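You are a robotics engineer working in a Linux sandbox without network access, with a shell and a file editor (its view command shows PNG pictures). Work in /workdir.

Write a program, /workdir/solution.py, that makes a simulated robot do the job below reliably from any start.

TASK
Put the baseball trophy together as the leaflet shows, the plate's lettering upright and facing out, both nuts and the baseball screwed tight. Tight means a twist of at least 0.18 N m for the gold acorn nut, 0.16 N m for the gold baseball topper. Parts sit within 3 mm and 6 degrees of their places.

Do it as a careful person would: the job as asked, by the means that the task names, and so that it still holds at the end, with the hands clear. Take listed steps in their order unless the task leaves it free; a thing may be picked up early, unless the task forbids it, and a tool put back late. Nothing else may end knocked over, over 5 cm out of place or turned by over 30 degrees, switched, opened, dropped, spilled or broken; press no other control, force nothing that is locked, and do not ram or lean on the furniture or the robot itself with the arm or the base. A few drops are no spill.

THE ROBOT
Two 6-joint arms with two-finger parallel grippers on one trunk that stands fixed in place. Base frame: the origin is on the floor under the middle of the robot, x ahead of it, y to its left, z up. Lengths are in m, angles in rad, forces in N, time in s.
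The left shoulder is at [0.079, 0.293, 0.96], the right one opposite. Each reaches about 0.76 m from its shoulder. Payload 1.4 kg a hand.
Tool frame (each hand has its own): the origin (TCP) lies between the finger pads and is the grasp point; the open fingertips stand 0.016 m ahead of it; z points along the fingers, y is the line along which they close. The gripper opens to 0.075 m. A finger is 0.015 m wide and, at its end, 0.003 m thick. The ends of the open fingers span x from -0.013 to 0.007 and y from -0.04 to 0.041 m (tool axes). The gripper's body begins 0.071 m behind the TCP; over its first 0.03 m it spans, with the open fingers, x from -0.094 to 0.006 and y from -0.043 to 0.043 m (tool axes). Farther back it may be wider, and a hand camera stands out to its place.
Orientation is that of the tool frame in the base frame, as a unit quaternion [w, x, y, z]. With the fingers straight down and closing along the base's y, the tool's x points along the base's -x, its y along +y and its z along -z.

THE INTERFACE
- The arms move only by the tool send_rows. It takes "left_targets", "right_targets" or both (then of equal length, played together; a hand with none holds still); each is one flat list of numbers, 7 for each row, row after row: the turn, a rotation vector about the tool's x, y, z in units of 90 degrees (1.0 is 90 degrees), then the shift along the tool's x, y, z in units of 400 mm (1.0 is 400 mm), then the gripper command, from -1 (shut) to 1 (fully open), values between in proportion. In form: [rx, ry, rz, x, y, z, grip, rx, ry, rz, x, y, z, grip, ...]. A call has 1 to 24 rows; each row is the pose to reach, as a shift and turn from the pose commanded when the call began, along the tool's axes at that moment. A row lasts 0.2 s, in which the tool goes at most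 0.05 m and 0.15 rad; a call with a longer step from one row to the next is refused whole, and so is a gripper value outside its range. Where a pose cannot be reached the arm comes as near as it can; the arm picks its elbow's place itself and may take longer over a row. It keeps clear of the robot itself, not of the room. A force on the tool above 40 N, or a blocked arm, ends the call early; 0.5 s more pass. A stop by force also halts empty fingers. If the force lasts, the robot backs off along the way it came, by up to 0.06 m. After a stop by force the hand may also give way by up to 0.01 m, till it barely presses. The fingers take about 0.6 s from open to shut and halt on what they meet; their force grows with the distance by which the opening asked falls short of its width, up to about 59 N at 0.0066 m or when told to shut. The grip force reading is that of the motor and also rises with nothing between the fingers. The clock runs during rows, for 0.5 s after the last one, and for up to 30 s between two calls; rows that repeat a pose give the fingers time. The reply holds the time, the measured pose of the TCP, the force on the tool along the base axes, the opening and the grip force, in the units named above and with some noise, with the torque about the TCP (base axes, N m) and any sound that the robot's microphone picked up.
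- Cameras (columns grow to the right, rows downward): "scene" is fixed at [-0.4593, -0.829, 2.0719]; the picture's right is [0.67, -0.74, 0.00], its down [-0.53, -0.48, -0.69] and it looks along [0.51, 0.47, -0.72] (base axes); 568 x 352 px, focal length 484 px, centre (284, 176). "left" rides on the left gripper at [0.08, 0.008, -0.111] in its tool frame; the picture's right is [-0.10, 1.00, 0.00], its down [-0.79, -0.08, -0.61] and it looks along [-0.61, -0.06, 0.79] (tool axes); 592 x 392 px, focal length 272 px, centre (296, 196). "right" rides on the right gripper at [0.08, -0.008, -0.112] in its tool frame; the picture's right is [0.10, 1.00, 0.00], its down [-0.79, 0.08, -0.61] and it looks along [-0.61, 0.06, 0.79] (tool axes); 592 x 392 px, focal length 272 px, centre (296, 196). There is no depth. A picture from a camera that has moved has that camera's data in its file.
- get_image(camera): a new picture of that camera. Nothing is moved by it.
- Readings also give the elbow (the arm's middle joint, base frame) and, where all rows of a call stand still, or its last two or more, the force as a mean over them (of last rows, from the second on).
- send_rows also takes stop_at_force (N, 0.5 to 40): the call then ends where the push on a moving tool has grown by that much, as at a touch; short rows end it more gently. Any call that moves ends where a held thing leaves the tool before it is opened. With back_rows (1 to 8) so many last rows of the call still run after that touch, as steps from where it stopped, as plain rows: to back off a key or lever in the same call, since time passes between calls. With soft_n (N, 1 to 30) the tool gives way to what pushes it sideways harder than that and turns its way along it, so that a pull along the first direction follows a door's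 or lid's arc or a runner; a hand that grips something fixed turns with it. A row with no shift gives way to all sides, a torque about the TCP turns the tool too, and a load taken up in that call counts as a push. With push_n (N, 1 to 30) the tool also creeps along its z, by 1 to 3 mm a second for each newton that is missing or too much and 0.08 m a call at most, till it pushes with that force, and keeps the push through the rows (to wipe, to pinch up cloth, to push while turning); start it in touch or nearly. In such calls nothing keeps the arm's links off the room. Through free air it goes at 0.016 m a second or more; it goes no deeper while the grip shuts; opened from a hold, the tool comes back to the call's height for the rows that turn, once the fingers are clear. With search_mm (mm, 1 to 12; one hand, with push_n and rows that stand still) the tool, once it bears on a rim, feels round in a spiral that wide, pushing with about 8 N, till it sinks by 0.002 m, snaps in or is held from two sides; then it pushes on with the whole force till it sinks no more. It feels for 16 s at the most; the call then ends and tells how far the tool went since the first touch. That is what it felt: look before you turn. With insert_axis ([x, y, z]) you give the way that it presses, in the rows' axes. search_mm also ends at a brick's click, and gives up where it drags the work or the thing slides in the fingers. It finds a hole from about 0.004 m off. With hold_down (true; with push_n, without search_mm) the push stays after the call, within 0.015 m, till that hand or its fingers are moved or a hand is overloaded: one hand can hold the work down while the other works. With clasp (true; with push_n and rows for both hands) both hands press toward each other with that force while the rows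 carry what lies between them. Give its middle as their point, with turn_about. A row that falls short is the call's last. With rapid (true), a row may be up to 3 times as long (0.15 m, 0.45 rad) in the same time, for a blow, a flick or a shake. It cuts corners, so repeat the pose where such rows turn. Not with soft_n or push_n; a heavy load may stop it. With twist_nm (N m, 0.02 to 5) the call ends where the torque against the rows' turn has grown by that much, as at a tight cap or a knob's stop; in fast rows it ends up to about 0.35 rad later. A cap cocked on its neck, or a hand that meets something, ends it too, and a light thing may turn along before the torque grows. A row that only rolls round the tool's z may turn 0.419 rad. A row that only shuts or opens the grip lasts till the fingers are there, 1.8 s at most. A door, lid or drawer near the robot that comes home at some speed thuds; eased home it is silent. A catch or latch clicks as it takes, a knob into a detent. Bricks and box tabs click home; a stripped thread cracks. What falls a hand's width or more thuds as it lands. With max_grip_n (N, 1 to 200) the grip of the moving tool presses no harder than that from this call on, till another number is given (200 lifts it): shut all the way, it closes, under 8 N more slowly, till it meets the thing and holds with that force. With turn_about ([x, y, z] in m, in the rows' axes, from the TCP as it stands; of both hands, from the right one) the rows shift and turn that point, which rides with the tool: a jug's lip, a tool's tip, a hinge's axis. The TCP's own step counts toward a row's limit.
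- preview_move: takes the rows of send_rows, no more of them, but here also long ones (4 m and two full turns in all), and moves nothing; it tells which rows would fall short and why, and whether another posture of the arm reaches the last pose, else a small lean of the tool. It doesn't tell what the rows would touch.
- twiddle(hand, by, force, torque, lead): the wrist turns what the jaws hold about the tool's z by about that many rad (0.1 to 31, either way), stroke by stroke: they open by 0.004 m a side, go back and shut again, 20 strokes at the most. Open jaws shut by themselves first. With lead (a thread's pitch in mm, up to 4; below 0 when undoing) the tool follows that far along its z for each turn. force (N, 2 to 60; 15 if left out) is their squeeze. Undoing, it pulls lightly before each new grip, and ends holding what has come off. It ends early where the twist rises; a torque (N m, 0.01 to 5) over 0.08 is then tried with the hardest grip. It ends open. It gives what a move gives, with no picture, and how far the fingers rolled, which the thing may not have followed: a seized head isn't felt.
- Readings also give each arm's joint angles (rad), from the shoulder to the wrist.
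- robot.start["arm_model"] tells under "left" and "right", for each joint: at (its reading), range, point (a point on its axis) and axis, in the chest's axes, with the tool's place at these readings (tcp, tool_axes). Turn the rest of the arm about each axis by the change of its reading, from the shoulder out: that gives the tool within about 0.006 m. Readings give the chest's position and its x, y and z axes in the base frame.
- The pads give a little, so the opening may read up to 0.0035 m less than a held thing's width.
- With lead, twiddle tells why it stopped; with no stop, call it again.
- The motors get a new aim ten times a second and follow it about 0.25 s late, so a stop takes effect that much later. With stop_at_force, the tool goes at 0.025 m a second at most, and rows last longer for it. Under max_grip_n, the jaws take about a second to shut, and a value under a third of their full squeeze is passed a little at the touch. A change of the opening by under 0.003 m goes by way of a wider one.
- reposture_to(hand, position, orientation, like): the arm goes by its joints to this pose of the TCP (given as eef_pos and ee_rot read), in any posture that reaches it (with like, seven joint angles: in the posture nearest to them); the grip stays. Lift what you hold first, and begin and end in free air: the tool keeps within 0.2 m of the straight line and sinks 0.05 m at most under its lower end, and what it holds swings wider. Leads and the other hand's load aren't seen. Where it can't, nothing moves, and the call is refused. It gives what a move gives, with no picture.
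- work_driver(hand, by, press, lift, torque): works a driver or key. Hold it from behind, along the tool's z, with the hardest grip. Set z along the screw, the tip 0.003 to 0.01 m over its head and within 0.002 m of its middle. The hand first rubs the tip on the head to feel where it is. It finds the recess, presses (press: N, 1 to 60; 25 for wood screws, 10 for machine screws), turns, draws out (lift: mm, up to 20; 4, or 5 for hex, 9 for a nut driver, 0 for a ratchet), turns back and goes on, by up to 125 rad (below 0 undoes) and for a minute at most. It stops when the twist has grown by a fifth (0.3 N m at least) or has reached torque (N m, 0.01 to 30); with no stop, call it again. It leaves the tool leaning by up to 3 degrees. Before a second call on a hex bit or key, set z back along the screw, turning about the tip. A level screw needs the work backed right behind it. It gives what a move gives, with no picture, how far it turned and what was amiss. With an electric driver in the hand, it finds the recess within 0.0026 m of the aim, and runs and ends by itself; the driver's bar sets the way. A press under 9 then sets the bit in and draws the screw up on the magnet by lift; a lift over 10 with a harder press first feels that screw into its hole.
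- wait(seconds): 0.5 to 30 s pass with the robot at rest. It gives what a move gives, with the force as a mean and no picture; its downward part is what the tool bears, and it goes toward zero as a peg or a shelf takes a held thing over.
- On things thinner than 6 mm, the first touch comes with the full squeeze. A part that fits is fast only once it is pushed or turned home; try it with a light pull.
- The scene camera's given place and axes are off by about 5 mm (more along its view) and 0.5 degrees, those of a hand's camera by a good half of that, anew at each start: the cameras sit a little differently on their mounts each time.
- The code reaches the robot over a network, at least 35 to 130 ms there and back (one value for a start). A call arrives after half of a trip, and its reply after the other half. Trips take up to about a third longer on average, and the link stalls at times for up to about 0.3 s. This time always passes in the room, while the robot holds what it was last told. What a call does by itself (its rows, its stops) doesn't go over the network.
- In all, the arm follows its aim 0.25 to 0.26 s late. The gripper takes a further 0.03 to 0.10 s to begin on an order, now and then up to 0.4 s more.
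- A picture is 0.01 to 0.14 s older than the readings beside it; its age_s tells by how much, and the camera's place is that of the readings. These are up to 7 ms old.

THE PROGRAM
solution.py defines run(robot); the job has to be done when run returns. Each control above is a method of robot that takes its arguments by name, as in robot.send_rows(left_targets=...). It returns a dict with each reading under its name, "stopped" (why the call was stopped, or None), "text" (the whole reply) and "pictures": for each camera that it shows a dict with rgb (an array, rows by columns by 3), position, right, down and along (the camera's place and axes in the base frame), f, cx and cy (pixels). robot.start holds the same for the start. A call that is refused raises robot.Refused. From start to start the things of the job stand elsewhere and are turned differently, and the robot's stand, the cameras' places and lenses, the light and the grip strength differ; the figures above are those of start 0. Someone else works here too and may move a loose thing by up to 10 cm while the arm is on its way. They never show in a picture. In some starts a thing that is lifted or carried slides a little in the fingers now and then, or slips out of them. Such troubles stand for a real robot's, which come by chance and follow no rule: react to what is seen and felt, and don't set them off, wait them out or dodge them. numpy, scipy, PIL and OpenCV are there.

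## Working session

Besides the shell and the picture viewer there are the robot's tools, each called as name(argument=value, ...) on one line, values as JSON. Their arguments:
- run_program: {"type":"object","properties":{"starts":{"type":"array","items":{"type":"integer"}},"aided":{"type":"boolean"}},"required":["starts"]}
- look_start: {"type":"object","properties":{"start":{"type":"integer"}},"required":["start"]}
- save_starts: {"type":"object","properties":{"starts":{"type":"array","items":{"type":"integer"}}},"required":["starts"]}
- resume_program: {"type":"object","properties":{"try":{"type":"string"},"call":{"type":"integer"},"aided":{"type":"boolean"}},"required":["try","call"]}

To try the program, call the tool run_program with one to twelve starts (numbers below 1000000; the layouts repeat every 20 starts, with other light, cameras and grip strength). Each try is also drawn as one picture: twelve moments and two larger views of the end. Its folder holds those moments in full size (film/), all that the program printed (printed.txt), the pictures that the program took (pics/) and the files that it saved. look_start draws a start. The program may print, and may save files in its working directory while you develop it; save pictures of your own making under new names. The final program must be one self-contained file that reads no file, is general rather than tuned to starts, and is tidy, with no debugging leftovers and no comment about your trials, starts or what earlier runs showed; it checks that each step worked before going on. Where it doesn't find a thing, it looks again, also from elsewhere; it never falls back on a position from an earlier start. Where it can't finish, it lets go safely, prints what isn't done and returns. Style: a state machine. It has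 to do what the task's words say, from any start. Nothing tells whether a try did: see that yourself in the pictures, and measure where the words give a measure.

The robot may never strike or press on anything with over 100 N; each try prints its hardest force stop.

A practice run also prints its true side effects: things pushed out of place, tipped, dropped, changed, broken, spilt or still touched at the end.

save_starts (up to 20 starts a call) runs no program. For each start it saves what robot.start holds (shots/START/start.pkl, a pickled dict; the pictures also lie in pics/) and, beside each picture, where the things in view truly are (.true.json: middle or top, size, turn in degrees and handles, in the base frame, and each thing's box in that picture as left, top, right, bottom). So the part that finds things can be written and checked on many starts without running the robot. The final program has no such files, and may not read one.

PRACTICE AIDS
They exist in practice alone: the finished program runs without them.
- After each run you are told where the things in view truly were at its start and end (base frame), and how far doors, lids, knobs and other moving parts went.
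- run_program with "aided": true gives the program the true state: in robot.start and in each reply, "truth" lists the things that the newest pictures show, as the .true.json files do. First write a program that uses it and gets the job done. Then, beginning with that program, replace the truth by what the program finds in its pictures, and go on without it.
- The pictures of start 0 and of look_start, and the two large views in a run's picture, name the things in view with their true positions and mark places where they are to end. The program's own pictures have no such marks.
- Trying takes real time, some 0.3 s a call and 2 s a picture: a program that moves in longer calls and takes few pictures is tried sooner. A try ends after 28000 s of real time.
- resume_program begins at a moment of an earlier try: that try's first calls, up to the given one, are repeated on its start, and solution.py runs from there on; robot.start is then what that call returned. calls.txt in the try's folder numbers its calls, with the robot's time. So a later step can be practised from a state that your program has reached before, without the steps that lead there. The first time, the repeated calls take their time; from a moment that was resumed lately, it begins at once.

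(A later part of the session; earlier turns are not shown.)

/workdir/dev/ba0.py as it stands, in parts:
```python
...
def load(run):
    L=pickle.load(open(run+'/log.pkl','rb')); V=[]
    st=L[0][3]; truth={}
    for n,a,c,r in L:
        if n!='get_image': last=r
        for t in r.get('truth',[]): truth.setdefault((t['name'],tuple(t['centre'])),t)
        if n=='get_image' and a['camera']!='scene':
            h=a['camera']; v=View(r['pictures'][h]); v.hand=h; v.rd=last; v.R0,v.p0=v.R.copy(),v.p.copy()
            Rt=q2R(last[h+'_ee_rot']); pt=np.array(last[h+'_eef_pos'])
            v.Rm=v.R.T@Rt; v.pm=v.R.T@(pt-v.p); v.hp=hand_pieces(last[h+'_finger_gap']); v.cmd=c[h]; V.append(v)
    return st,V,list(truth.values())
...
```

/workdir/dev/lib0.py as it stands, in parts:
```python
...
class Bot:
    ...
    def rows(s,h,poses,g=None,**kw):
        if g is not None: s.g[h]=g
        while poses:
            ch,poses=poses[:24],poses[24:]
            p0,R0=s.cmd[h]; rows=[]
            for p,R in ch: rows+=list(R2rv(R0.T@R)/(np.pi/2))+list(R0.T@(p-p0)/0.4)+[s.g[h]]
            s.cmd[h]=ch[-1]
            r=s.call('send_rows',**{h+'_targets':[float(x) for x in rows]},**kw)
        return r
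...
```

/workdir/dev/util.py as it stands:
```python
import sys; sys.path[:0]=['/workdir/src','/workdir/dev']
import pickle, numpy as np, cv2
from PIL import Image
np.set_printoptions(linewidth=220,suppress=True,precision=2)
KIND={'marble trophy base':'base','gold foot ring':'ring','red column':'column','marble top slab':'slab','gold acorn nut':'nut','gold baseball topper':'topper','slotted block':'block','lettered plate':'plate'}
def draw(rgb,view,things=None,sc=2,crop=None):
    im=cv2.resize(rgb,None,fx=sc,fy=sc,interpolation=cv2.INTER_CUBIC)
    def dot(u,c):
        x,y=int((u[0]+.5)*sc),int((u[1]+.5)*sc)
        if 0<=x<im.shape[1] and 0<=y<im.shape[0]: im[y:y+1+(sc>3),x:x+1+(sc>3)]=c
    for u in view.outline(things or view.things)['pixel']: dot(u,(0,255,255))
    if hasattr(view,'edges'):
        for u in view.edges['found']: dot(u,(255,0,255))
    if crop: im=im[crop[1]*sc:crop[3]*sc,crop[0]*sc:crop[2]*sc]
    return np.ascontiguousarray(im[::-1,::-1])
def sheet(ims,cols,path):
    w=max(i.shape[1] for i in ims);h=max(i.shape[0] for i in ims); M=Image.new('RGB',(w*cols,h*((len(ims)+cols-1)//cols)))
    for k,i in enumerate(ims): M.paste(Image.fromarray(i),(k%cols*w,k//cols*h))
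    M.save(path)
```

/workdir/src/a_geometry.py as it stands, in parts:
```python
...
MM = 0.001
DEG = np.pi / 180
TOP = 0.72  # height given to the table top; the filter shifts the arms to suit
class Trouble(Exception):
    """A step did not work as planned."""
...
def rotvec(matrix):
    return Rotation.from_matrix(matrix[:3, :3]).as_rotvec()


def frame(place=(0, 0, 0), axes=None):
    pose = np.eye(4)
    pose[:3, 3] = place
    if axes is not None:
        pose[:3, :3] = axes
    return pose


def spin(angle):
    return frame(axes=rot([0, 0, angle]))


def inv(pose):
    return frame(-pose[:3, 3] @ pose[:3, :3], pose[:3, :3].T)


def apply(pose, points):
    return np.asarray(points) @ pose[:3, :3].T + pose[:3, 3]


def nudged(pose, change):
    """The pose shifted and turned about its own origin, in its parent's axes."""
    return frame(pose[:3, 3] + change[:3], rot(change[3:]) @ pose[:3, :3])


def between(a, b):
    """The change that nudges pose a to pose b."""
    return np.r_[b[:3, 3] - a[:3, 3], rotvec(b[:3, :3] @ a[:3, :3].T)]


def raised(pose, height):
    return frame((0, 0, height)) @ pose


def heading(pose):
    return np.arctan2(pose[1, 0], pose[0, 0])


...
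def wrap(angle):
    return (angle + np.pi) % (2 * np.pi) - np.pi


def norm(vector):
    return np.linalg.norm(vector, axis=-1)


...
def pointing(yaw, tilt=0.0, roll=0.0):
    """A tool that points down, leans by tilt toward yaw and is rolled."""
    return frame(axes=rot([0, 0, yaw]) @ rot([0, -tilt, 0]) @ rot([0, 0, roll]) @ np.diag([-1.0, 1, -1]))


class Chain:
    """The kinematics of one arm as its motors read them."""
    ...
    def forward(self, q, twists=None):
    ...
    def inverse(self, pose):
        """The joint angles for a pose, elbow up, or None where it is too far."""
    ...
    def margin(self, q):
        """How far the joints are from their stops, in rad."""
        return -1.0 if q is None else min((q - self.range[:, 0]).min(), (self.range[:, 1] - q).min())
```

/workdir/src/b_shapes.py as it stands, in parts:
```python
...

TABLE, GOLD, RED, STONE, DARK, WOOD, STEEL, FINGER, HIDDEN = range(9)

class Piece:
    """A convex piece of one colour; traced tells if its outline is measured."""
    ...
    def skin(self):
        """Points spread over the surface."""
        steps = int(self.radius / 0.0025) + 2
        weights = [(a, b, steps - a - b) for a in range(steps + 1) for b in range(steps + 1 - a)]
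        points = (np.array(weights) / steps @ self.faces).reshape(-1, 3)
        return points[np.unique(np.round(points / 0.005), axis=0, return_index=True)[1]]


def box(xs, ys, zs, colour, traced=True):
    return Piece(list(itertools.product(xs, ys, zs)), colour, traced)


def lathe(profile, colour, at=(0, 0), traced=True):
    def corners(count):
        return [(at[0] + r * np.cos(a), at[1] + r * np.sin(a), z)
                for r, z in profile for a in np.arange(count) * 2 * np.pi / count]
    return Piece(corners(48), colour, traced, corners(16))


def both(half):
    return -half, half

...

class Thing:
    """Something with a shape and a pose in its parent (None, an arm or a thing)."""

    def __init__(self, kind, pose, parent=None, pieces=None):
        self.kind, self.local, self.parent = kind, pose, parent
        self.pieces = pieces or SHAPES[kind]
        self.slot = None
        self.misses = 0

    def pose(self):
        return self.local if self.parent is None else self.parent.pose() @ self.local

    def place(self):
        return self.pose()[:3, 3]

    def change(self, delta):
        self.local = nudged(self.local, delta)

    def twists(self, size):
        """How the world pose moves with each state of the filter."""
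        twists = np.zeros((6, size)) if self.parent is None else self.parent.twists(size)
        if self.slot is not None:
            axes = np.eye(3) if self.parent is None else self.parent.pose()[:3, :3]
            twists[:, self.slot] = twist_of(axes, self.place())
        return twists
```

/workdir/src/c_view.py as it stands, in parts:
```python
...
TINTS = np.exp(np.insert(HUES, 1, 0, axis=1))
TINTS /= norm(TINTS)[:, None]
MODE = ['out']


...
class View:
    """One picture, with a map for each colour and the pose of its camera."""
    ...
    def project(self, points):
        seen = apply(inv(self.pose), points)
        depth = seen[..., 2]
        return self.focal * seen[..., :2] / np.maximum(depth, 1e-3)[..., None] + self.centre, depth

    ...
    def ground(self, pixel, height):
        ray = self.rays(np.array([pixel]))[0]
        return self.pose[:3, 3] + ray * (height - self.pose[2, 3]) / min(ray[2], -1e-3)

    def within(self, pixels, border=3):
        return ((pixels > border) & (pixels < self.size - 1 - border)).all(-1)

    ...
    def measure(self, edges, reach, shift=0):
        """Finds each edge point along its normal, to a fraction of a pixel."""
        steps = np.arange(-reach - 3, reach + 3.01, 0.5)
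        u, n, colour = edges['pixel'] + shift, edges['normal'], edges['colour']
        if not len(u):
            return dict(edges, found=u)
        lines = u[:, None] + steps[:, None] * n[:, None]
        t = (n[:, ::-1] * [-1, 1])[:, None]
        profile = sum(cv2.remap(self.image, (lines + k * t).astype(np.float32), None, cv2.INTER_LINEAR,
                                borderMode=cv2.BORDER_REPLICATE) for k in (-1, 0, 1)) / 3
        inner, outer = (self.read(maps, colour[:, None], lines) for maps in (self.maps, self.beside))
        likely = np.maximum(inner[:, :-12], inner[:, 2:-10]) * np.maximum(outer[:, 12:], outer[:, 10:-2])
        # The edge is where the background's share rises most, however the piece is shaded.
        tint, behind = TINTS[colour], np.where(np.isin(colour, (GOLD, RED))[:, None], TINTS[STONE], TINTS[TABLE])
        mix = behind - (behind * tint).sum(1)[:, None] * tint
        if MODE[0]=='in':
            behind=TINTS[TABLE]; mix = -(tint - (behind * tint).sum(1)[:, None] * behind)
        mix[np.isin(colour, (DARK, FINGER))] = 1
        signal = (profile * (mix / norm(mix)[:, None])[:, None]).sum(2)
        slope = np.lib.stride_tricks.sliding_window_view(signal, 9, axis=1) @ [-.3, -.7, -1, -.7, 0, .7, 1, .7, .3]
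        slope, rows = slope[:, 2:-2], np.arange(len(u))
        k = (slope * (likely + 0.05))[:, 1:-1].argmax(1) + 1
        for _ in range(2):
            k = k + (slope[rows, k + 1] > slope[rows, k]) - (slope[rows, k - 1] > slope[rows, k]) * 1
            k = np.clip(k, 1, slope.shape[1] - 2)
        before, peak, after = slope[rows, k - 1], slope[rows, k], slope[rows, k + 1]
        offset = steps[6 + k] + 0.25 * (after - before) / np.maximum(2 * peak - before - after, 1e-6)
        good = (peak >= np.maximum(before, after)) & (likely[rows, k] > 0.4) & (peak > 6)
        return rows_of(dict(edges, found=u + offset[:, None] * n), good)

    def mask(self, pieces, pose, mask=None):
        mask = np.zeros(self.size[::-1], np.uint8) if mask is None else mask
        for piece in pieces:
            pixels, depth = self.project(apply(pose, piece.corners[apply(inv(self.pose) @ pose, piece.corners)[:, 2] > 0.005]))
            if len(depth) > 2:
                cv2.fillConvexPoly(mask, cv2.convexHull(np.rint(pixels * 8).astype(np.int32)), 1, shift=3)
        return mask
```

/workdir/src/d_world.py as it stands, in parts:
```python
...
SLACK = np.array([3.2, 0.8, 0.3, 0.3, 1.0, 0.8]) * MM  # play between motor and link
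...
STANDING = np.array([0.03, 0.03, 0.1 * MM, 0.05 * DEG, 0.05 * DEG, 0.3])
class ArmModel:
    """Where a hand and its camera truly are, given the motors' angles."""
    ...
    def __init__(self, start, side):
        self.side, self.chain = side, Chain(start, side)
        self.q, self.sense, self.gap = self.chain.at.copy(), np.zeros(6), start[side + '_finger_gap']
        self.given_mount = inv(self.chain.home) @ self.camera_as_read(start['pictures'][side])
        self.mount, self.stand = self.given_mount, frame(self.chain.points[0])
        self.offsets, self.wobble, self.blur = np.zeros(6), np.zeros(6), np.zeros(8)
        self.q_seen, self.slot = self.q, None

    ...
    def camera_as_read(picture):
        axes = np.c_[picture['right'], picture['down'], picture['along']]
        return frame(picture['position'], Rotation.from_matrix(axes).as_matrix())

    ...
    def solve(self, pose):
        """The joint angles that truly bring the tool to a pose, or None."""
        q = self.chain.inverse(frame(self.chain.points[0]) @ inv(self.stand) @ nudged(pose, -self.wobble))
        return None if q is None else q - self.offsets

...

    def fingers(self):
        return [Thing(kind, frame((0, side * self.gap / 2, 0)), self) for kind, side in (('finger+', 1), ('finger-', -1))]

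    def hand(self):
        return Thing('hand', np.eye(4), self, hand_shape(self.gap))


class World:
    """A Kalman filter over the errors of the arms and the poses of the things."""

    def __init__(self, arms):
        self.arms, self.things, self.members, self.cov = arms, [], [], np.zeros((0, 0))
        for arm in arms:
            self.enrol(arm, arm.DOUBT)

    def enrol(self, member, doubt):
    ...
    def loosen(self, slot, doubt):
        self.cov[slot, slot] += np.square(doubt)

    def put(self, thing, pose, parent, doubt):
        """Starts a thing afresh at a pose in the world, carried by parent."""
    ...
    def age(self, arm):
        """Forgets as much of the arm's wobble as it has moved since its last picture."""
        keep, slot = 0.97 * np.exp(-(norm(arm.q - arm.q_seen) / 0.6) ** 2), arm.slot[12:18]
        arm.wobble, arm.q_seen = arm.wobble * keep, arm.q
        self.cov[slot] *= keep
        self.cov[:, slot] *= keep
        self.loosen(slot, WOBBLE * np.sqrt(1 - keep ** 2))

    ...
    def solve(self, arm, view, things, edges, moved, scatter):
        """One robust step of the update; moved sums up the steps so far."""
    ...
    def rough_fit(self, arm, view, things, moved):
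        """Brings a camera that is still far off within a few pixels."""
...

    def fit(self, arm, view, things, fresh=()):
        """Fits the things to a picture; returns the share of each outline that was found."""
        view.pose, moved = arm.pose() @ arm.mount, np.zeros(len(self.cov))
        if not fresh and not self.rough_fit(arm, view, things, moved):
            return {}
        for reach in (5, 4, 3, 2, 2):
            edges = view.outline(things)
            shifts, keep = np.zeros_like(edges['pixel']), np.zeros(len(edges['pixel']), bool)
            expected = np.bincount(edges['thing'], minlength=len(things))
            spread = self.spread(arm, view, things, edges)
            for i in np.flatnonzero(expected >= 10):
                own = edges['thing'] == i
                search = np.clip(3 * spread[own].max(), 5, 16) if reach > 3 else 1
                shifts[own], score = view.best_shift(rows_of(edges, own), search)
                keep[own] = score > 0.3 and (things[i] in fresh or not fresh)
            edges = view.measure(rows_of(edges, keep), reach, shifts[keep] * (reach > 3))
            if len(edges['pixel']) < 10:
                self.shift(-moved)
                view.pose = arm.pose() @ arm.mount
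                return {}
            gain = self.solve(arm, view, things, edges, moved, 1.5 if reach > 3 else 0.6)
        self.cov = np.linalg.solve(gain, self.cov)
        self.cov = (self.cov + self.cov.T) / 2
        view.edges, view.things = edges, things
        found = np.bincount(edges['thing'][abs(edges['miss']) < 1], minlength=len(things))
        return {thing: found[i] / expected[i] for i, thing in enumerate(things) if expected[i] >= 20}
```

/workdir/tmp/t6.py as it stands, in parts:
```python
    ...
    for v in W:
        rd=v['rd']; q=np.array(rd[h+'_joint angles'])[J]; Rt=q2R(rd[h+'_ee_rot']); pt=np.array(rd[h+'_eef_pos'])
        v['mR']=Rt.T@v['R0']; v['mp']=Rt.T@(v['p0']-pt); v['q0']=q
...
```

View /workdir/tmp/a.png

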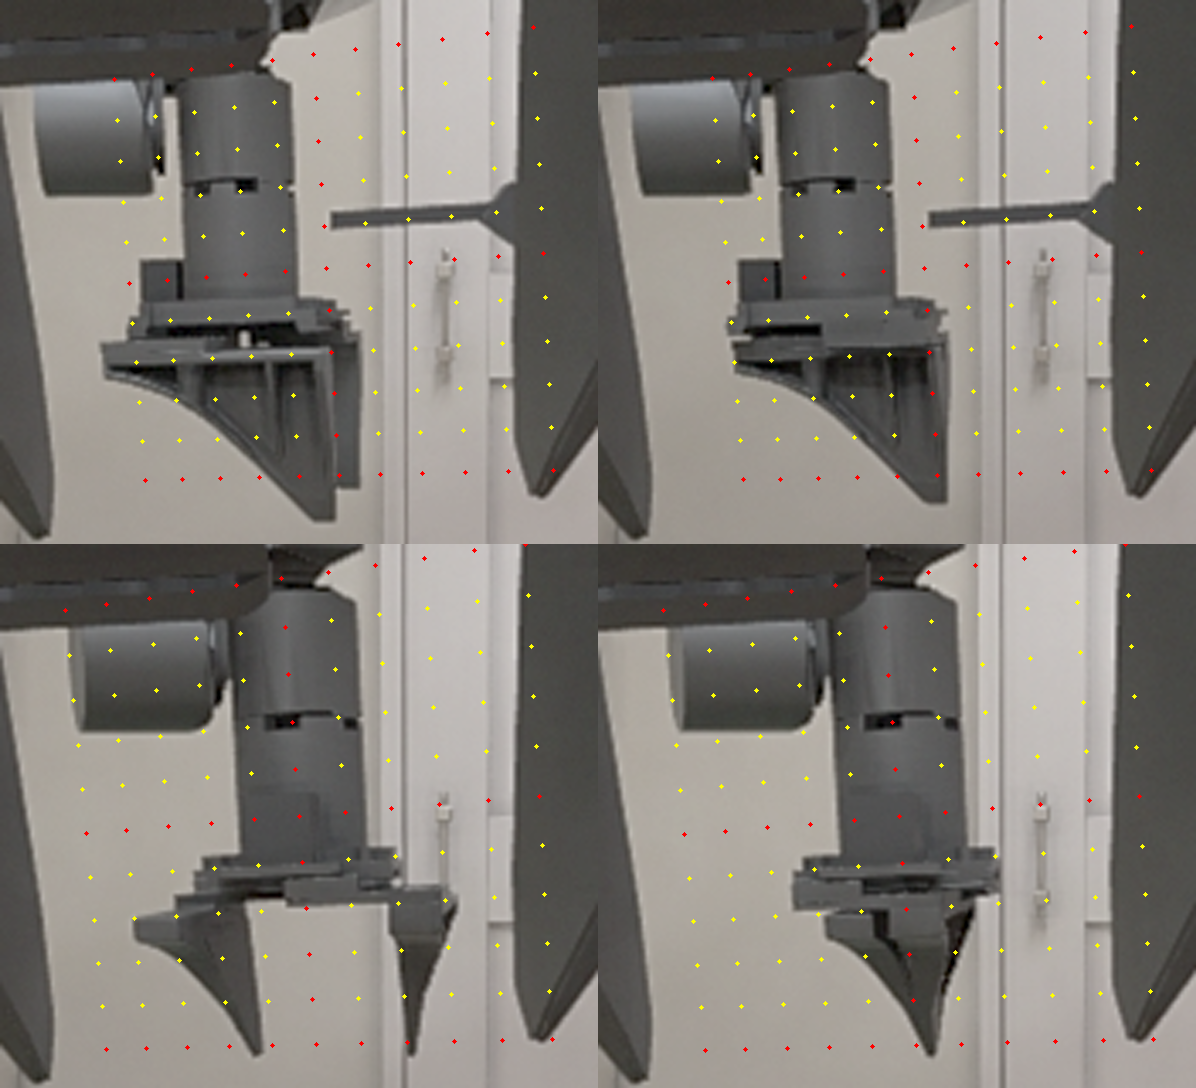

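```bash
cd /workdir/src && python3 - <<'E'
s=open('b_shapes.py').read()
i=s.index("D=dict("); j=s.index("class Thing:")
s=s[:i]+'''D=dict(bx=95,by=42,bz=24,hx=41,hy=8,hz=34,hc=-30.3,rx=62,ry=9.5,rr=3,rz=150.5,
 r0=21,rz1=7.5,r3=16.5,rz3=15.6, cr=14.8,cz=85, sx=85,sy=26,sz=12,
 n0=13.2,nz1=16,n2=9,nz2=21,n3=9.5,nz3=26,nz4=40.5, t0=19.6,tz1=9.6,t2=7.4,tz2=24,tr=27,tc=59.7, kx=45,ky=22,kz=12.7,px=35,py=1.5,pz=40)

def finger(side):
    tip = [(x, y, 14.5) for x in (6.1, -4.7) for y in (0, 2.7)]
    knee = [(6.1, 0, -10.2), (6.1, 7.1, -10.2), (-28.1, 0, -10.2), (-28.1, 2.7, -10.2)]
    root = [(x, y, -54) for x in (7, -72) for y in (0, 25)]
    palm = [(x, y, z) for x in (7, -95) for y in (0, 25) for z in (-48, -64)]
    return [Piece([(x, side * y, z) for x, y, z in corners], FINGER, traced)
            for corners, traced in ((tip + knee, True), (knee + root, False), (palm, False))]

def make_shapes(D):
    g=type('o',(),D)
    return {
    'base': [box(both(g.bx), both(g.by), (0, g.bz), STONE), box(both(g.hx), (g.hc-g.hy, g.hc+g.hy), (g.bz, g.hz), DARK)]
            + [lathe([(g.rr, g.bz), (g.rr, g.rz-1), (g.rr-1, g.rz)], STEEL, (x, g.ry)) for x in both(g.rx)],
    'block': [box(both(g.kx), both(g.ky), (0, g.kz), WOOD)],
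    'plate': [box(both(g.px), both(g.py), (0, g.pz), GOLD)],
    'ring': [lathe([(g.r0, 0), (g.r0, g.rz1), (g.r3, g.rz3)], GOLD)],
    'column': [lathe([(g.cr, 0), (g.cr, g.cz)], RED)],
    'slab': [box(both(g.sx), both(g.sy), (0, g.sz), STONE), lathe([(3, g.sz), (3, 26)], STEEL, traced=False)],
    'nut': [lathe([(g.n0, 0), (g.n0, g.nz1), (g.n2, g.nz2)], GOLD), lathe([(g.n2, g.nz2), (g.n3, g.nz3), (0.5, g.nz4)], GOLD)],
    'topper': [lathe([(g.t0, 0), (g.t0, g.tz1), (g.t2, g.tz2)], GOLD), lathe([(g.t2, g.tz2), (g.t2, 36)], GOLD, traced=False),
               lathe([(g.tr * np.sin(a), g.tc - g.tr * np.cos(a)) for a in np.linspace(0.2, 3.05, 15)], GOLD)],
    'left finger': finger(1),
    'right finger': finger(-1),
    'palm': [box((-95, 7), both(45), (-88, -62), FINGER, False), box((-95, -14), both(30), (-200, -88), FINGER, False)],
    'camera': [box((70, 108), both(24), (-140, -102), FINGER, False), box((0, 75), both(14), (-128, -115), FINGER, False)],
    'wrist': [box((-100, 0), both(30), both(30), FINGER, False)],
    }
SHAPES = make_shapes(D)
COUNTS = {'base': 1, 'block': 1, 'slab': 1, 'column': 2, 'topper': 1, 'ring': 2, 'nut': 2}


'''+s[j:]
s=s.replace("TABLE, GOLD, RED, STONE, DARK, WOOD, STEEL, FINGER, HIDDEN = range(9)","TABLE, GOLD, RED, STONE, DARK, WOOD, STEEL, FINGER = range(8)")
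s=s.replace("""    def __init__(self, kind, pose, parent=None, pieces=None):
        self.kind, self.local, self.parent = kind, pose, parent
        self.pieces = pieces or SHAPES[kind]
""","""    def __init__(self, kind, pose=None, parent=None):
        self.kind, self.pieces, self.local, self.parent = kind, SHAPES[kind], pose, parent
""")
open('b_shapes.py','w').write(s)
s=open('d_world.py').read()
i=s.index("    def fingers(self):"); j=s.index("class World:")
s=s[:i]+'''    def hand(self):
        return [Thing('left finger', frame((0, self.gap / 2, 0)), self),
                Thing('right finger', frame((0, -self.gap / 2, 0)), self), Thing('palm', np.eye(4), self)]


'''+s[j:]
s=s.replace("""                keep[own] = score > 0.3 and (things[i] in fresh or not fresh)
""","""                keep[own] = score > 0.3 and things[i] in fitted
""")
s=s.replace("""    def fit(self, arm, view, things, fresh=()):""","""    def fit(self, arm, view, things, fitted, rough=False):""")
s=s.replace("        if not fresh and not self.rough_fit(","        if rough and not self.rough_fit(")
s=s.replace("if expected[i] >= 20}","if expected[i] >= 20 and thing in fitted}")
open('d_world.py','w').write(s)
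s=open('c_view.py').read()
s=s.replace("""        if MODE[0]=='in':
            behind=TINTS[TABLE]; mix = -(tint - (behind * tint).sum(1)[:, None] * behind)
""","").replace("MODE = ['out']\n","")
s+='''
    def blobs(self, colour, free):
        """The patches of one colour that lie on the table and are not accounted for."""
        patches = ((self.maps[STEEL if colour == STONE else colour] > 0.5) & free).astype(np.uint8)
        patches = cv2.morphologyEx(patches, cv2.MORPH_CLOSE, np.ones((3, 3)))
        patches = cv2.morphologyEx(patches, cv2.MORPH_OPEN, np.ones((7, 7) if colour == STONE else (3, 3)))
        count, labels, stats, _ = cv2.connectedComponentsWithStats(patches)
        for label in np.flatnonzero(stats[1:, cv2.CC_STAT_AREA] > 50) + 1:
            blob = (labels == label).astype(np.uint8)
            rim = (cv2.dilate(blob, np.ones((11, 11))) > cv2.dilate(blob, np.ones((5, 5)))) & free
            if rim.any() and self.maps[TABLE][rim].mean() > 0.5:
                yield blob

    def match(self, blob, free, kind, rest):
        """The pose in which a kind of thing, resting so, covers a blob best, and how well."""
        pieces = [piece for piece in SHAPES[kind] if piece.colour != STEEL]
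        height = TOP + apply(rest, pieces[0].middle)[2]
        free = free.astype(np.uint8)

        def middle(mask):
            moments = cv2.moments(mask, True)
            return self.ground(np.array([moments['m10'], moments['m01']]) / max(moments['m00'], 1), height)

        def attempt(yaw):
            pose = frame((*target[:2], TOP)) @ spin(yaw) @ rest
            for _ in range(2):
                pose = frame(np.clip(target - middle(self.mask(pieces, pose) & free), -0.05, 0.05)) @ pose
            whole = self.mask(pieces, pose)
            shared, shown = cv2.countNonZero(whole & blob), cv2.countNonZero(whole & free)
            plain = shown > 0.6 * whole.sum() and self.within(self.project(apply(pose, pieces[0].corners))[0], 0).mean() > 0.7
            return plain * shared / (shown + cv2.countNonZero(blob) - shared), yaw, pose

        target = middle(blob)
        if not (0.15 < target[0] < 1 and abs(target[1]) < 0.9 and norm(target - self.pose[:3, 3]) < 0.8):
            return 0, None
        if kind in ROUND and abs(rest[2, 2]) > 0.99:
            return attempt(0)[::2]
        best = max(map(attempt, np.arange(0, 360, 20) * DEG), key=lambda one: one[0])
        for step in np.array([10, 5, 2.5]) * DEG:
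            best = max([best, attempt(best[1] - step), attempt(best[1] + step)], key=lambda one: one[0])
        return best[::2]

    def share(self, colour, piece, pose):
        """How much of a piece's place in the picture has a colour."""
        inside = self.mask([piece], pose) > 0
        return self.maps[colour][inside].mean() if inside.any() else 0.0
'''
open('c_view.py','w').write(s)
s=open('b_shapes.py').read()
s=s.replace("COUNTS = {","ROUND = ('ring', 'column', 'nut', 'topper')\nCOUNTS = {")
open('b_shapes.py','w').write(s)
E
cat > e_arm.py <<'E'
from d_world import *
# ------------------------------------------------------------------- motion

LAG = np.array([5, 12, 10, 8, 8, 6]) * MM + SLACK  # how far friction keeps a joint behind its aim
OPEN = 0.075


class Arm(ArmModel):
    """Moves one arm to true poses, making up for the friction in its joints."""

    def __init__(self, robot, side):
        super().__init__(robot.start, side)
        self.robot, self.held, self.opening = robot, None, OPEN
        self.aim, self.goal, self.way, self.trim = self.q, self.q, np.zeros(6), np.zeros(6)

    def read(self, reply):
        w, *xyz = reply[self.side + '_ee_rot']
        q = self.chain.inverse(frame(reply[self.side + '_eef_pos'], Rotation.from_quat([*xyz, w]).as_matrix()))
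        self.q = np.array(reply[self.side + '_joint angles'])[Chain.JOINTS] if q is None else q
        self.sense, self.gap = np.tanh((self.aim - self.q) / 0.003), reply[self.side + '_finger_gap']
        return reply

    def picture(self):
        picture = self.robot.get_image(camera=self.side)['pictures'][self.side]
        q = self.chain.inverse(self.camera_as_read(picture) @ inv(self.given_mount))
        self.q = self.q if q is None else q
        return picture

    def send(self, aims, **options):
        """Commands these joint angles, one row each or more where the step is too long."""
        rows, last = [], self.aim
        for aim in aims:
            step = between(self.chain.forward(last), self.chain.forward(aim))
            count = int(max(norm(step[:3]) / 0.04, norm(step[3:]) / 0.12, abs(aim - last).max() / 0.15)) + 1
            rows += list(np.linspace(last, aim, count + 1)[1:])
            last = aim
        for first in range(0, len(rows), 24):
            back, targets = inv(self.chain.forward(self.aim)), []
            for self.aim in rows[first:first + 24]:
                step = back @ self.chain.forward(self.aim)
                targets += [*rotvec(step) / (np.pi / 2), *step[:3, 3] / 0.4, 2 * self.opening / OPEN - 1]
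            reply = self.read(self.robot.send_rows(**{self.side + '_targets': list(map(float, targets))}, **options))
            if reply['stopped'] or any('reach' in key or 'short' in key for key in reply):
                self.resume()
                raise Trouble(f'the {self.side} arm was held up')
        return reply

    def resume(self):
        """Makes the arm's present pose its command, after a call that ended elsewhere."""
        pose = self.chain.forward(self.q)
        *xyz, w = Rotation.from_matrix(pose[:3, :3]).as_quat()
        self.aim, self.goal, self.way, self.trim = self.q, self.q, np.zeros(6), np.zeros(6)
        self.read(self.robot.reposture_to(hand=self.side, position=pose[:3, 3].tolist(), orientation=[w, *xyz]))

    def angles(self, pose):
        q = self.solve(pose)
        if self.chain.margin(q) < 0.02:
            raise Trouble(f'the {self.side} arm cannot reach that far')
        return q

    def follow(self, path, **options):
        """Leads the links along a path of joint angles."""
        aims, turned = [], self.goal
        for self.goal in path:
            moving = abs(self.goal - turned) > 0.002
            self.way, turned = np.where(moving, np.sign(self.goal - turned), self.way), np.where(moving, self.goal, turned)
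            aims.append(self.goal + self.way * LAG + self.trim)
        return self.send(aims + aims[-1:], **options)

    def line(self, pose, step=0.012):
        """Goes straight to a pose, by step in each row."""
        start = self.pose(self.goal)
        change = between(start, pose)
        count = int(max(norm(change[:3]) / step, norm(change[3:]) / 0.06)) + 1
        return self.follow([self.angles(nudged(start, change * (i + 1) / count)) for i in range(count)])

    def settle(self, pose, onward):
        """Comes exactly to a pose, each joint from the side that it needs to go onward."""
        self.goal = self.angles(pose)
        ahead = self.angles(nudged(pose, np.r_[onward, 0, 0, 0])) - self.goal
        self.way = np.where(abs(ahead) > 0.002, np.sign(ahead), np.where(self.way, self.way, 1))
        aim = self.goal + self.way * LAG + self.trim
        back = aim - self.way * (2 * LAG + 0.005)
        self.send([back, back, back, (aim + back) / 2, (5 * aim + back) / 6, aim, aim])
        self.trim = np.clip(self.trim + self.goal - self.q + SLACK * self.way, -0.03, 0.03)

    def grip(self, opening):
        self.opening = opening
        self.send([self.aim] * 3)
E
cat > f_plan.py <<'E'
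from e_arm import *
# ----------------------------------------------------------------- planning

SKINS = {kind: np.vstack([piece.skin() for piece in pieces]) for kind, pieces in SHAPES.items()}
STAND_FRONT, STAND_TOP = 0.185, 0.92  # the hands keep out of the robot's own stand


class Room:
    """Tells how much room a hand has among the things on the table."""

    def __init__(self, things, poses=None):
        poses = poses or {}
        self.points = np.vstack([np.zeros((0, 3))] + [
            apply(poses.get(thing, thing.pose()), SKINS[thing.kind]) for thing in things])

    def around(self, pieces, pose, most=0.03):
        """The distance from convex pieces to the nearest thing, up to most."""
        least = most
        for piece in pieces:
            offsets = self.points - apply(pose, piece.middle)
            near = self.points[np.einsum('ij,ij->i', offsets, offsets) < (piece.radius + most) ** 2]
            if len(near):
                planes = piece.planes @ inv(pose)
                least = min(least, (near @ planes[:, :3].T + planes[:, 3]).max(1).min())
        return least

    def clearance(self, arm, q, opening, load=None, touching=False):
        """The room of hand and load; with touching, fingers and load may meet the table."""
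        if arm.chain.margin(q) < 0.03:
            return -1.0
        tool = arm.pose(q)
        parts = [(kind, tool @ local) for kind, local in (
            ('palm', np.eye(4)), ('camera', np.eye(4)), ('wrist', frame(arm.chain.wrist) @ spin(-arm.chain.senses[5] * q[5])),
            ('left finger', frame((0, opening / 2, 0))), ('right finger', frame((0, -opening / 2, 0))))]
        if load is not None:
            parts.append((load.kind, tool @ load.local))
        least = 1.0
        for i, (kind, pose) in enumerate(parts):
            corners = apply(pose, np.vstack([piece.corners for piece in SHAPES[kind]]))
            least = min(least, self.around(SHAPES[kind], pose),
                        np.maximum(corners[:, 0] - STAND_FRONT, corners[:, 2] - STAND_TOP).min() + 0.02)
            if i < 3 or not touching:
                least = min(least, corners[:, 2].min() - TOP)
        return least

    def route(self, arm, goal):
        """A path of joint angles on which hand and load touch nothing."""
        ends = arm.goal, goal
        places = [arm.pose(q)[:3, 3] for q in ends]
        tight = [self.clearance(arm, q, arm.gap, arm.held) - 0.003 for q in ends]

        def stretch(a, b):
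            step = between(arm.pose(a), arm.pose(b))
            return list(np.linspace(a, b, int(max(norm(step[:3]) / 0.025, abs(b - a).max() / 0.1)) + 2)[1:])

        def free(path):
            for q in path:
                place = arm.pose(q)[:3, 3]
                need = min(0.025, *(room + 0.25 * norm(place - end) for room, end in zip(tight, places)))
                if self.clearance(arm, q, arm.gap, arm.held) < need:
                    return False
            return True

        def lifted(q, height):
            pose = raised(arm.pose(q), height)
            inward = np.r_[arm.chain.shoulder - pose[:2, 3], 0]
            for share in np.arange(0, 0.4, 0.03):
                above = arm.solve(frame(inward * share) @ pose)
                if arm.chain.margin(above) > 0.04:
                    return above
            return q

        chance, levels = np.random.default_rng(0), max(place[2] for place in places) + np.arange(0, 0.2, 0.03)
        detours = [[]] + [[lifted(q, level - place[2]) for q, place in zip(ends, places)] for level in levels]
        detours += [[a, (a + b) / 2 + chance.normal(0, 0.25, 6), b] for a, b in detours[1:] for _ in range(12)]
        for vias in detours:
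            stops = [ends[0], *vias, goal]
            legs = [stretch(a, b) for a, b in zip(stops, stops[1:])]
            if all(map(free, legs)):
                return [q for leg in legs for q in leg + leg[-1:]]
        raise Trouble(f'the {arm.side} arm finds no free way')
E
cd /workdir && cat > src/g_sight.py <<'E'
from f_plan import *
# ------------------------------------------------------------------ looking

CELL = 0.01
GRID = np.stack(np.meshgrid(np.arange(0.1, 1, CELL), np.arange(-0.9, 0.9, CELL), TOP, indexing='ij'), -1)[:, :, 0]
IN_BLOCK = frame((0, 0, 4 * MM))
SEATED = np.array([0.4 * MM] * 3 + [0.5 * DEG] * 3)


class Sight(World):
    """Keeps the world up to date from the pictures, and finds what is missing in it."""

    def __init__(self, arms):
        super().__init__(arms)
        self.bare = np.zeros(GRID.shape[:2], bool)  # where the table top has been seen
        self.tuned, self.fingers_seen = set(), {arm: 0 for arm in arms}

    def all(self, kind):
        return [thing for thing in self.things if thing.kind == kind]

    def one(self, kind):
        if not self.all(kind):
            raise Trouble(f'the {kind} is not where it was')
        return self.all(kind)[0]

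    def missing(self):
        return [kind for kind, count in COUNTS.items() if len(self.all(kind)) < count]

    def forget(self, thing):
        self.things.remove(thing)
        for other in [other for other in self.things if other.parent is thing]:
            self.forget(other)

    def look(self, arm):
        """Takes a picture; returns the share of each thing's outline that was where expected."""
        view, hand = View(arm.picture()), arm.hand()
        self.age(arm)
        for thing in self.things:
            if thing.parent is None:
                self.loosen(thing.slot, STANDING * [0.003, 0.003, 0, 0, 0, 0.003])
        if self.fingers_seen[arm] < 4 and arm.gap > 0.07:
            self.fingers_seen[arm] += len(self.fit(arm, view, hand, hand)) == 2
        shares = self.fit(arm, view, self.things + hand, self.things, rough=arm not in self.tuned)
        if any(thing.kind == 'base' and share > 0.5 for thing, share in shares.items()):
            self.tuned.add(arm)
        if arm in self.tuned:
            for thing, share in shares.items():
                thing.misses = 0 if share > 0.4 else thing.misses + (share < 0.25)
                if thing.misses > 1 and thing.parent is None:
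                    self.forget(thing)
            self.chart(view)
        if arm in self.tuned or not self.all('base'):
            shares.update(self.discover(arm, view, hand))
        self.view = view
        return shares

    def chart(self, view):
        pixels, depth = view.project(GRID)
        self.bare |= view.within(pixels) & (depth > 0) & (depth < 0.8) & (view.read(view.maps, TABLE, pixels) > 0.8)

    def discover(self, arm, view, hand):
        """Adds missing things, and moves those that show up in a new place."""
        shares = {}
        for colour in (STONE, WOOD, RED, GOLD):
            lost = [thing for thing in self.things if thing.misses and thing.parent is None]
            kinds = [kind for kind in COUNTS if SHAPES[kind][0].colour == colour]
            wanted = [kind for kind in kinds if kind in self.missing() + [thing.kind for thing in lost]]
            if not wanted:
                continue
            hidden = np.zeros(view.size[::-1], np.uint8)
            for thing in self.things + hand:
                if thing not in lost and thing.parent not in lost:
                    view.mask(thing.pieces, thing.pose(), hidden)
            free = cv2.dilate(hidden, np.ones((5, 5) if arm in self.tuned else (15, 15))) == 0
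            for blob in view.blobs(colour, free):
                open_ = free & (view.maps[GOLD] + view.maps[DARK] < 0.5) | (blob > 0) if colour == WOOD else free
                matches = [(*view.match(blob, open_, kind, np.eye(4)), kind) for kind in kinds]
                score, pose, kind = max(matches, key=lambda one: one[0])
                if score < 0.7 or kind not in wanted or not (arm in self.tuned or kind == 'base'):
                    continue
                if len(self.all(kind)) == COUNTS[kind]:
                    stale = [thing for thing in lost if thing.kind == kind and thing in self.things]
                    if not stale:
                        continue
                    self.forget(min(stale, key=lambda thing: norm(thing.place() - pose[:3, 3])))
                shares.update(self.admit(arm, view, hand, kind, pose))
        return shares

    def admit(self, arm, view, hand, kind, pose):
        thing = Thing(kind)
        if kind == 'base':
            pose = max(pose, pose @ spin(np.pi), key=lambda one: view.share(DARK, thing.pieces[1], one))
        if kind == 'block' and pose[0, 1] < 0:
            pose = pose @ spin(np.pi)
        self.put(thing, pose, None, STANDING)
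        if kind == 'block' and not self.all('plate'):
            self.put(Thing('plate'), pose @ IN_BLOCK, thing, SEATED)
        shares = self.fit(arm, view, self.things + hand, [thing])
        if shares.get(thing, 0) < 0.45:
            self.forget(thing)
            return {}
        if kind == 'base':
            self.tuned.add(arm)
        return shares

    def table(self):
        """For each cell, how far it is from the table's rim."""
        solid = cv2.morphologyEx(self.bare.astype(np.uint8), cv2.MORPH_OPEN, np.ones((3, 3)))
        hull = cv2.fillConvexPoly(np.zeros_like(solid), cv2.convexHull(cv2.findNonZero(solid)), 1)
        return cv2.distanceTransform(np.pad(hull, 1), cv2.DIST_L2, 5)[1:-1, 1:-1] * CELL - CELL / 2
E
cat > dev/rec.py <<'E'
"""Recording / replaying robot wrappers."""
from util import *
import copy
def pack(r):
    r=dict(r)
    if r.get('pictures'):
        r['pictures']={c:dict(p,rgb=cv2.imencode('.png',p['rgb'],[cv2.IMWRITE_PNG_COMPRESSION,1])[1]) for c,p in r['pictures'].items()}
    return r
def unpack(r):
    r=dict(r)
    if r.get('pictures'): r['pictures']={c:dict(p,rgb=cv2.imdecode(p['rgb'],1)) for c,p in r['pictures'].items()}
    return r
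class Rec:
    def __init__(s,robot): s.robot=robot; s.start=robot.start; s.Refused=robot.Refused; s.log=[('start',{},pack(robot.start))]; s.truth=robot.start.get('truth',[]); s.last=robot.start
    def __getattr__(s,name):
        def call(**a):
            try: r=getattr(s.robot,name)(**a)
            except s.Refused as e: s.log.append((name,a,{'refused':str(e)})); print('REFUSED',name,e); raise
            s.log.append((name,a,pack(r))); s.truth=r.get('truth',s.truth); s.last=r
            extra={k:v for k,v in r.items() if not k.startswith(('left_','right_','chest','time_s','text','pictures','truth','stopped','arm_model','taken')) and 'allow a turn' not in k}
            if extra or r.get('stopped'): print('  !',len(s.log)-1,name,r.get('stopped'),extra)
            return r
        return call
    @property
    def n(s): return len(s.log)-1
    def save(s): pickle.dump(s.log,open('log.pkl','wb'))
class End(BaseException): pass
class Play:
    class Refused(Exception): pass
    def __init__(s,run,stop=10**9):
        s.log=pickle.load(open('/workdir/runs/%s/log.pkl'%run,'rb')); s.start=s.last=unpack(s.log[0][2]); s.n=0; s.stop=stop; s.truth=s.start.get('truth',[])
    def __getattr__(s,name):
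        def call(**a):
            s.n+=1
            if s.n>=len(s.log) or s.n>s.stop: raise End('end of log')
            n,b,r=s.log[s.n]
            if n!=name: raise End('diverged at %d: %s vs %s'%(s.n,name,n))
            if 'refused' in r: raise s.Refused(r['refused'])
            s.truth=r.get('truth',s.truth); s.last=unpack(r); return s.last
        return call
E
cat > tmp/t11.py <<'E'
import sys; sys.path.insert(0,'/workdir/dev')
from util import *
from g_sight import *
import time
for run in sys.argv[1:]:
    L=pickle.load(open('runs/%s/log.pkl'%run,'rb')); st=L[0][3]
    arms={h:ArmModel(st,h) for h in ('left','right')}; W=Sight(list(arms.values()))
    truth={}
    for n,a,c,r in L:
        for t in r.get('truth',[]): truth.setdefault((t['name'],tuple(t['centre'])),t)
    prev=[]; tt=[]
    for i,(n,a,c,r) in enumerate(L):
        if n!='get_image': last=r; continue
        h=a['camera']
        if h=='scene': continue
        arm=arms[h]; pic=r['pictures'][h]; t0=time.time()
        arm.q=arm.chain.inverse(arm.camera_as_read(pic)@inv(arm.given_mount)); arm.gap=last[h+'_finger_gap']
        arm.sense=np.tanh((arm.chain.inverse(frame(*c[h]))-arm.q)/.003); arm.picture=lambda:pic
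        s=W.look(arm); tt.append(time.time()-t0)
        ch=['+'+t.kind for t in W.things if t not in prev]+['-'+t.kind for t in prev if t not in W.things]+['?%s%.2f'%(t.kind,x) for t,x in s.items() if x<.4]; prev=list(W.things)
        if ch: print(i,h[0],*ch,end=' | ')
    print('\n',run,'missing',W.missing(),np.mean(tt),np.max(tt))
    for t in W.things:
        c=min((x for x in truth.values() if KIND.get(x['name'])==t.kind),key=lambda x:norm(np.array(x['centre'][:2])-t.place()[:2]))
        print(t.kind,np.round((t.place()[:2]-c['centre'][:2])*1000),round(wrap(heading(t.pose())-c['yaw']*DEG)/DEG) if t.kind not in ROUND else '',end='; ')
    T=W.table(); B=W.one('base').place(); print('\nedge',GRID[np.argmax(T[:,80]>0),80,0]-B[0])
E
python3 tmp/t11.py 008_start2 008_start3 008_start6 008_start10 008_start14
```

```text
76 l +base +block +plate +topper +nut | 78 l +nut | 87 l ?nut0.39 | 94 l +column ?nut0.39 | 105 l ?nut0.36 | 111 l ?nut0.35 | 114 l ?nut0.30 | 116 l ?plate0.00 | 120 l ?nut0.31 | 125 l ?nut0.35 | 
 008_start2 missing ['slab', 'column', 'ring'] 0.37968660252434866 0.9408483505249023
base [-1. 19.] 1; block [-7. 15.] 2; plate [-7. 15.] 2; topper [-13.  17.] ; nut [-10.  16.] ; nut [124. -90.] ; column [-6. 22.] ; 
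edge -0.24294045293801658
11 r +base +block +plate +column +nut +ring | 13 r +column +topper | 15 r +ring | 17 r +slab | 35 r ?slab0.39 | 39 r +nut ?plate0.19 | 42 r ?plate0.19 | 48 r ?plate0.21 | 73 l ?plate0.00 | 77 l ?plate0.38 | 123 l ?slab0.32 | 126 l ?slab0.33 | 
 008_start3 missing [] 0.38436796835490633 1.4058408737182617
base [ 6. -1.] -1; block [10.  1.] -1; plate [10.  1.] -1; column [8. 2.] ; nut [4. 3.] ; ring [2. 0.] ; column [1. 2.] ; topper [12.  2.] ; ring [11. -1.] ; slab [268. 476.] -2; nut [13. -1.] ; 
edge -0.2614248637187599
11 r +base +block +plate +ring +nut | 13 r +column +topper | 17 r +column | 24 r ?plate0.31 | 26 r +ring | 28 r ?plate0.38 | 33 r +nut | 39 r +slab | 50 r ?slab0.00 | 53 r -slab ?slab0.00 | 61 r +slab | 75 l ?slab0.30 | 79 l ?slab0.38 | 95 l ?slab0.00 | 106 l ?slab0.34 | 117 l ?slab0.00 | 
 008_start6 missing [] 0.5406976342201233 1.3237535953521729
base [-2. -3.] -1; block [-1. -3.] 0; plate [-1. -3.] 0; ring [-2. -4.] ; nut [ 0. -3.] ; column [-4. -6.] ; topper [-1. -4.] ; column [-2. -2.] ; ring [-4. -4.] ; nut [-4. -6.] ; slab [378. 349.] -169; 
edge -0.23633327807446622
7 r +base +column +ring +nut | 9 r ?base0.33 | 11 r +block +plate +column +ring | 13 r +nut +topper | 17 r ?plate0.32 | 20 r ?plate0.25 | 22 r ?plate0.39 | 24 r ?plate0.32 | 26 r ?plate0.38 | 31 r ?plate0.38 | 35 r ?plate0.33 | 39 r ?plate0.23 | 42 r ?plate0.31 | 50 r ?plate0.23 | 53 r ?plate0.23 | 55 r ?plate0.36 | 57 r ?nut0.37 | 59 r ?nut0.38 | 61 r +slab | 77 l ?slab0.00 | 79 l ?slab0.00 | 82 l ?slab0.00 | 90 l ?slab0.00 | 93 l ?slab0.00 | 95 l ?base0.36 ?nut0.00 | 112 l ?slab0.00 | 121 l ?slab0.00 | 
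 008_start10 missing [] 0.36643775020326885 1.090205430984497
base [  69. -646.] 90; column [ 1. -2.] ; ring [ 2. -1.] ; nut [ 1. -3.] ; block [4. 1.] -1; plate [4. 1.] -1; column [4. 0.] ; ring [ 4. -1.] ; nut [3. 0.] ; topper [6. 1.] ; slab [181. 282.] -115; 
edge -0.3231520706648672
34 r +base +block +plate +column +topper +nut | 36 r ?plate0.11 | 38 r +ring | 43 r +slab | 47 r ?plate0.32 | 60 r ?plate0.27 ?ring0.19 | 72 l ?plate0.30 | 89 l ?plate0.00 | 92 l ?plate0.00 | 94 l ?column0.00 | 
 008_start14 missing ['column', 'ring', 'nut'] 0.4250812998839787 1.673084020614624
base [-5. -1.] 0; block [-6.  0.] 0; plate [-5. -0.] 0; column [-6.  0.] ; topper [-5. -0.] ; nut [-5. -1.] ; ring [-5. -0.] ; slab [-6.  4.] 180; 
edge -0.24869753146226262
```

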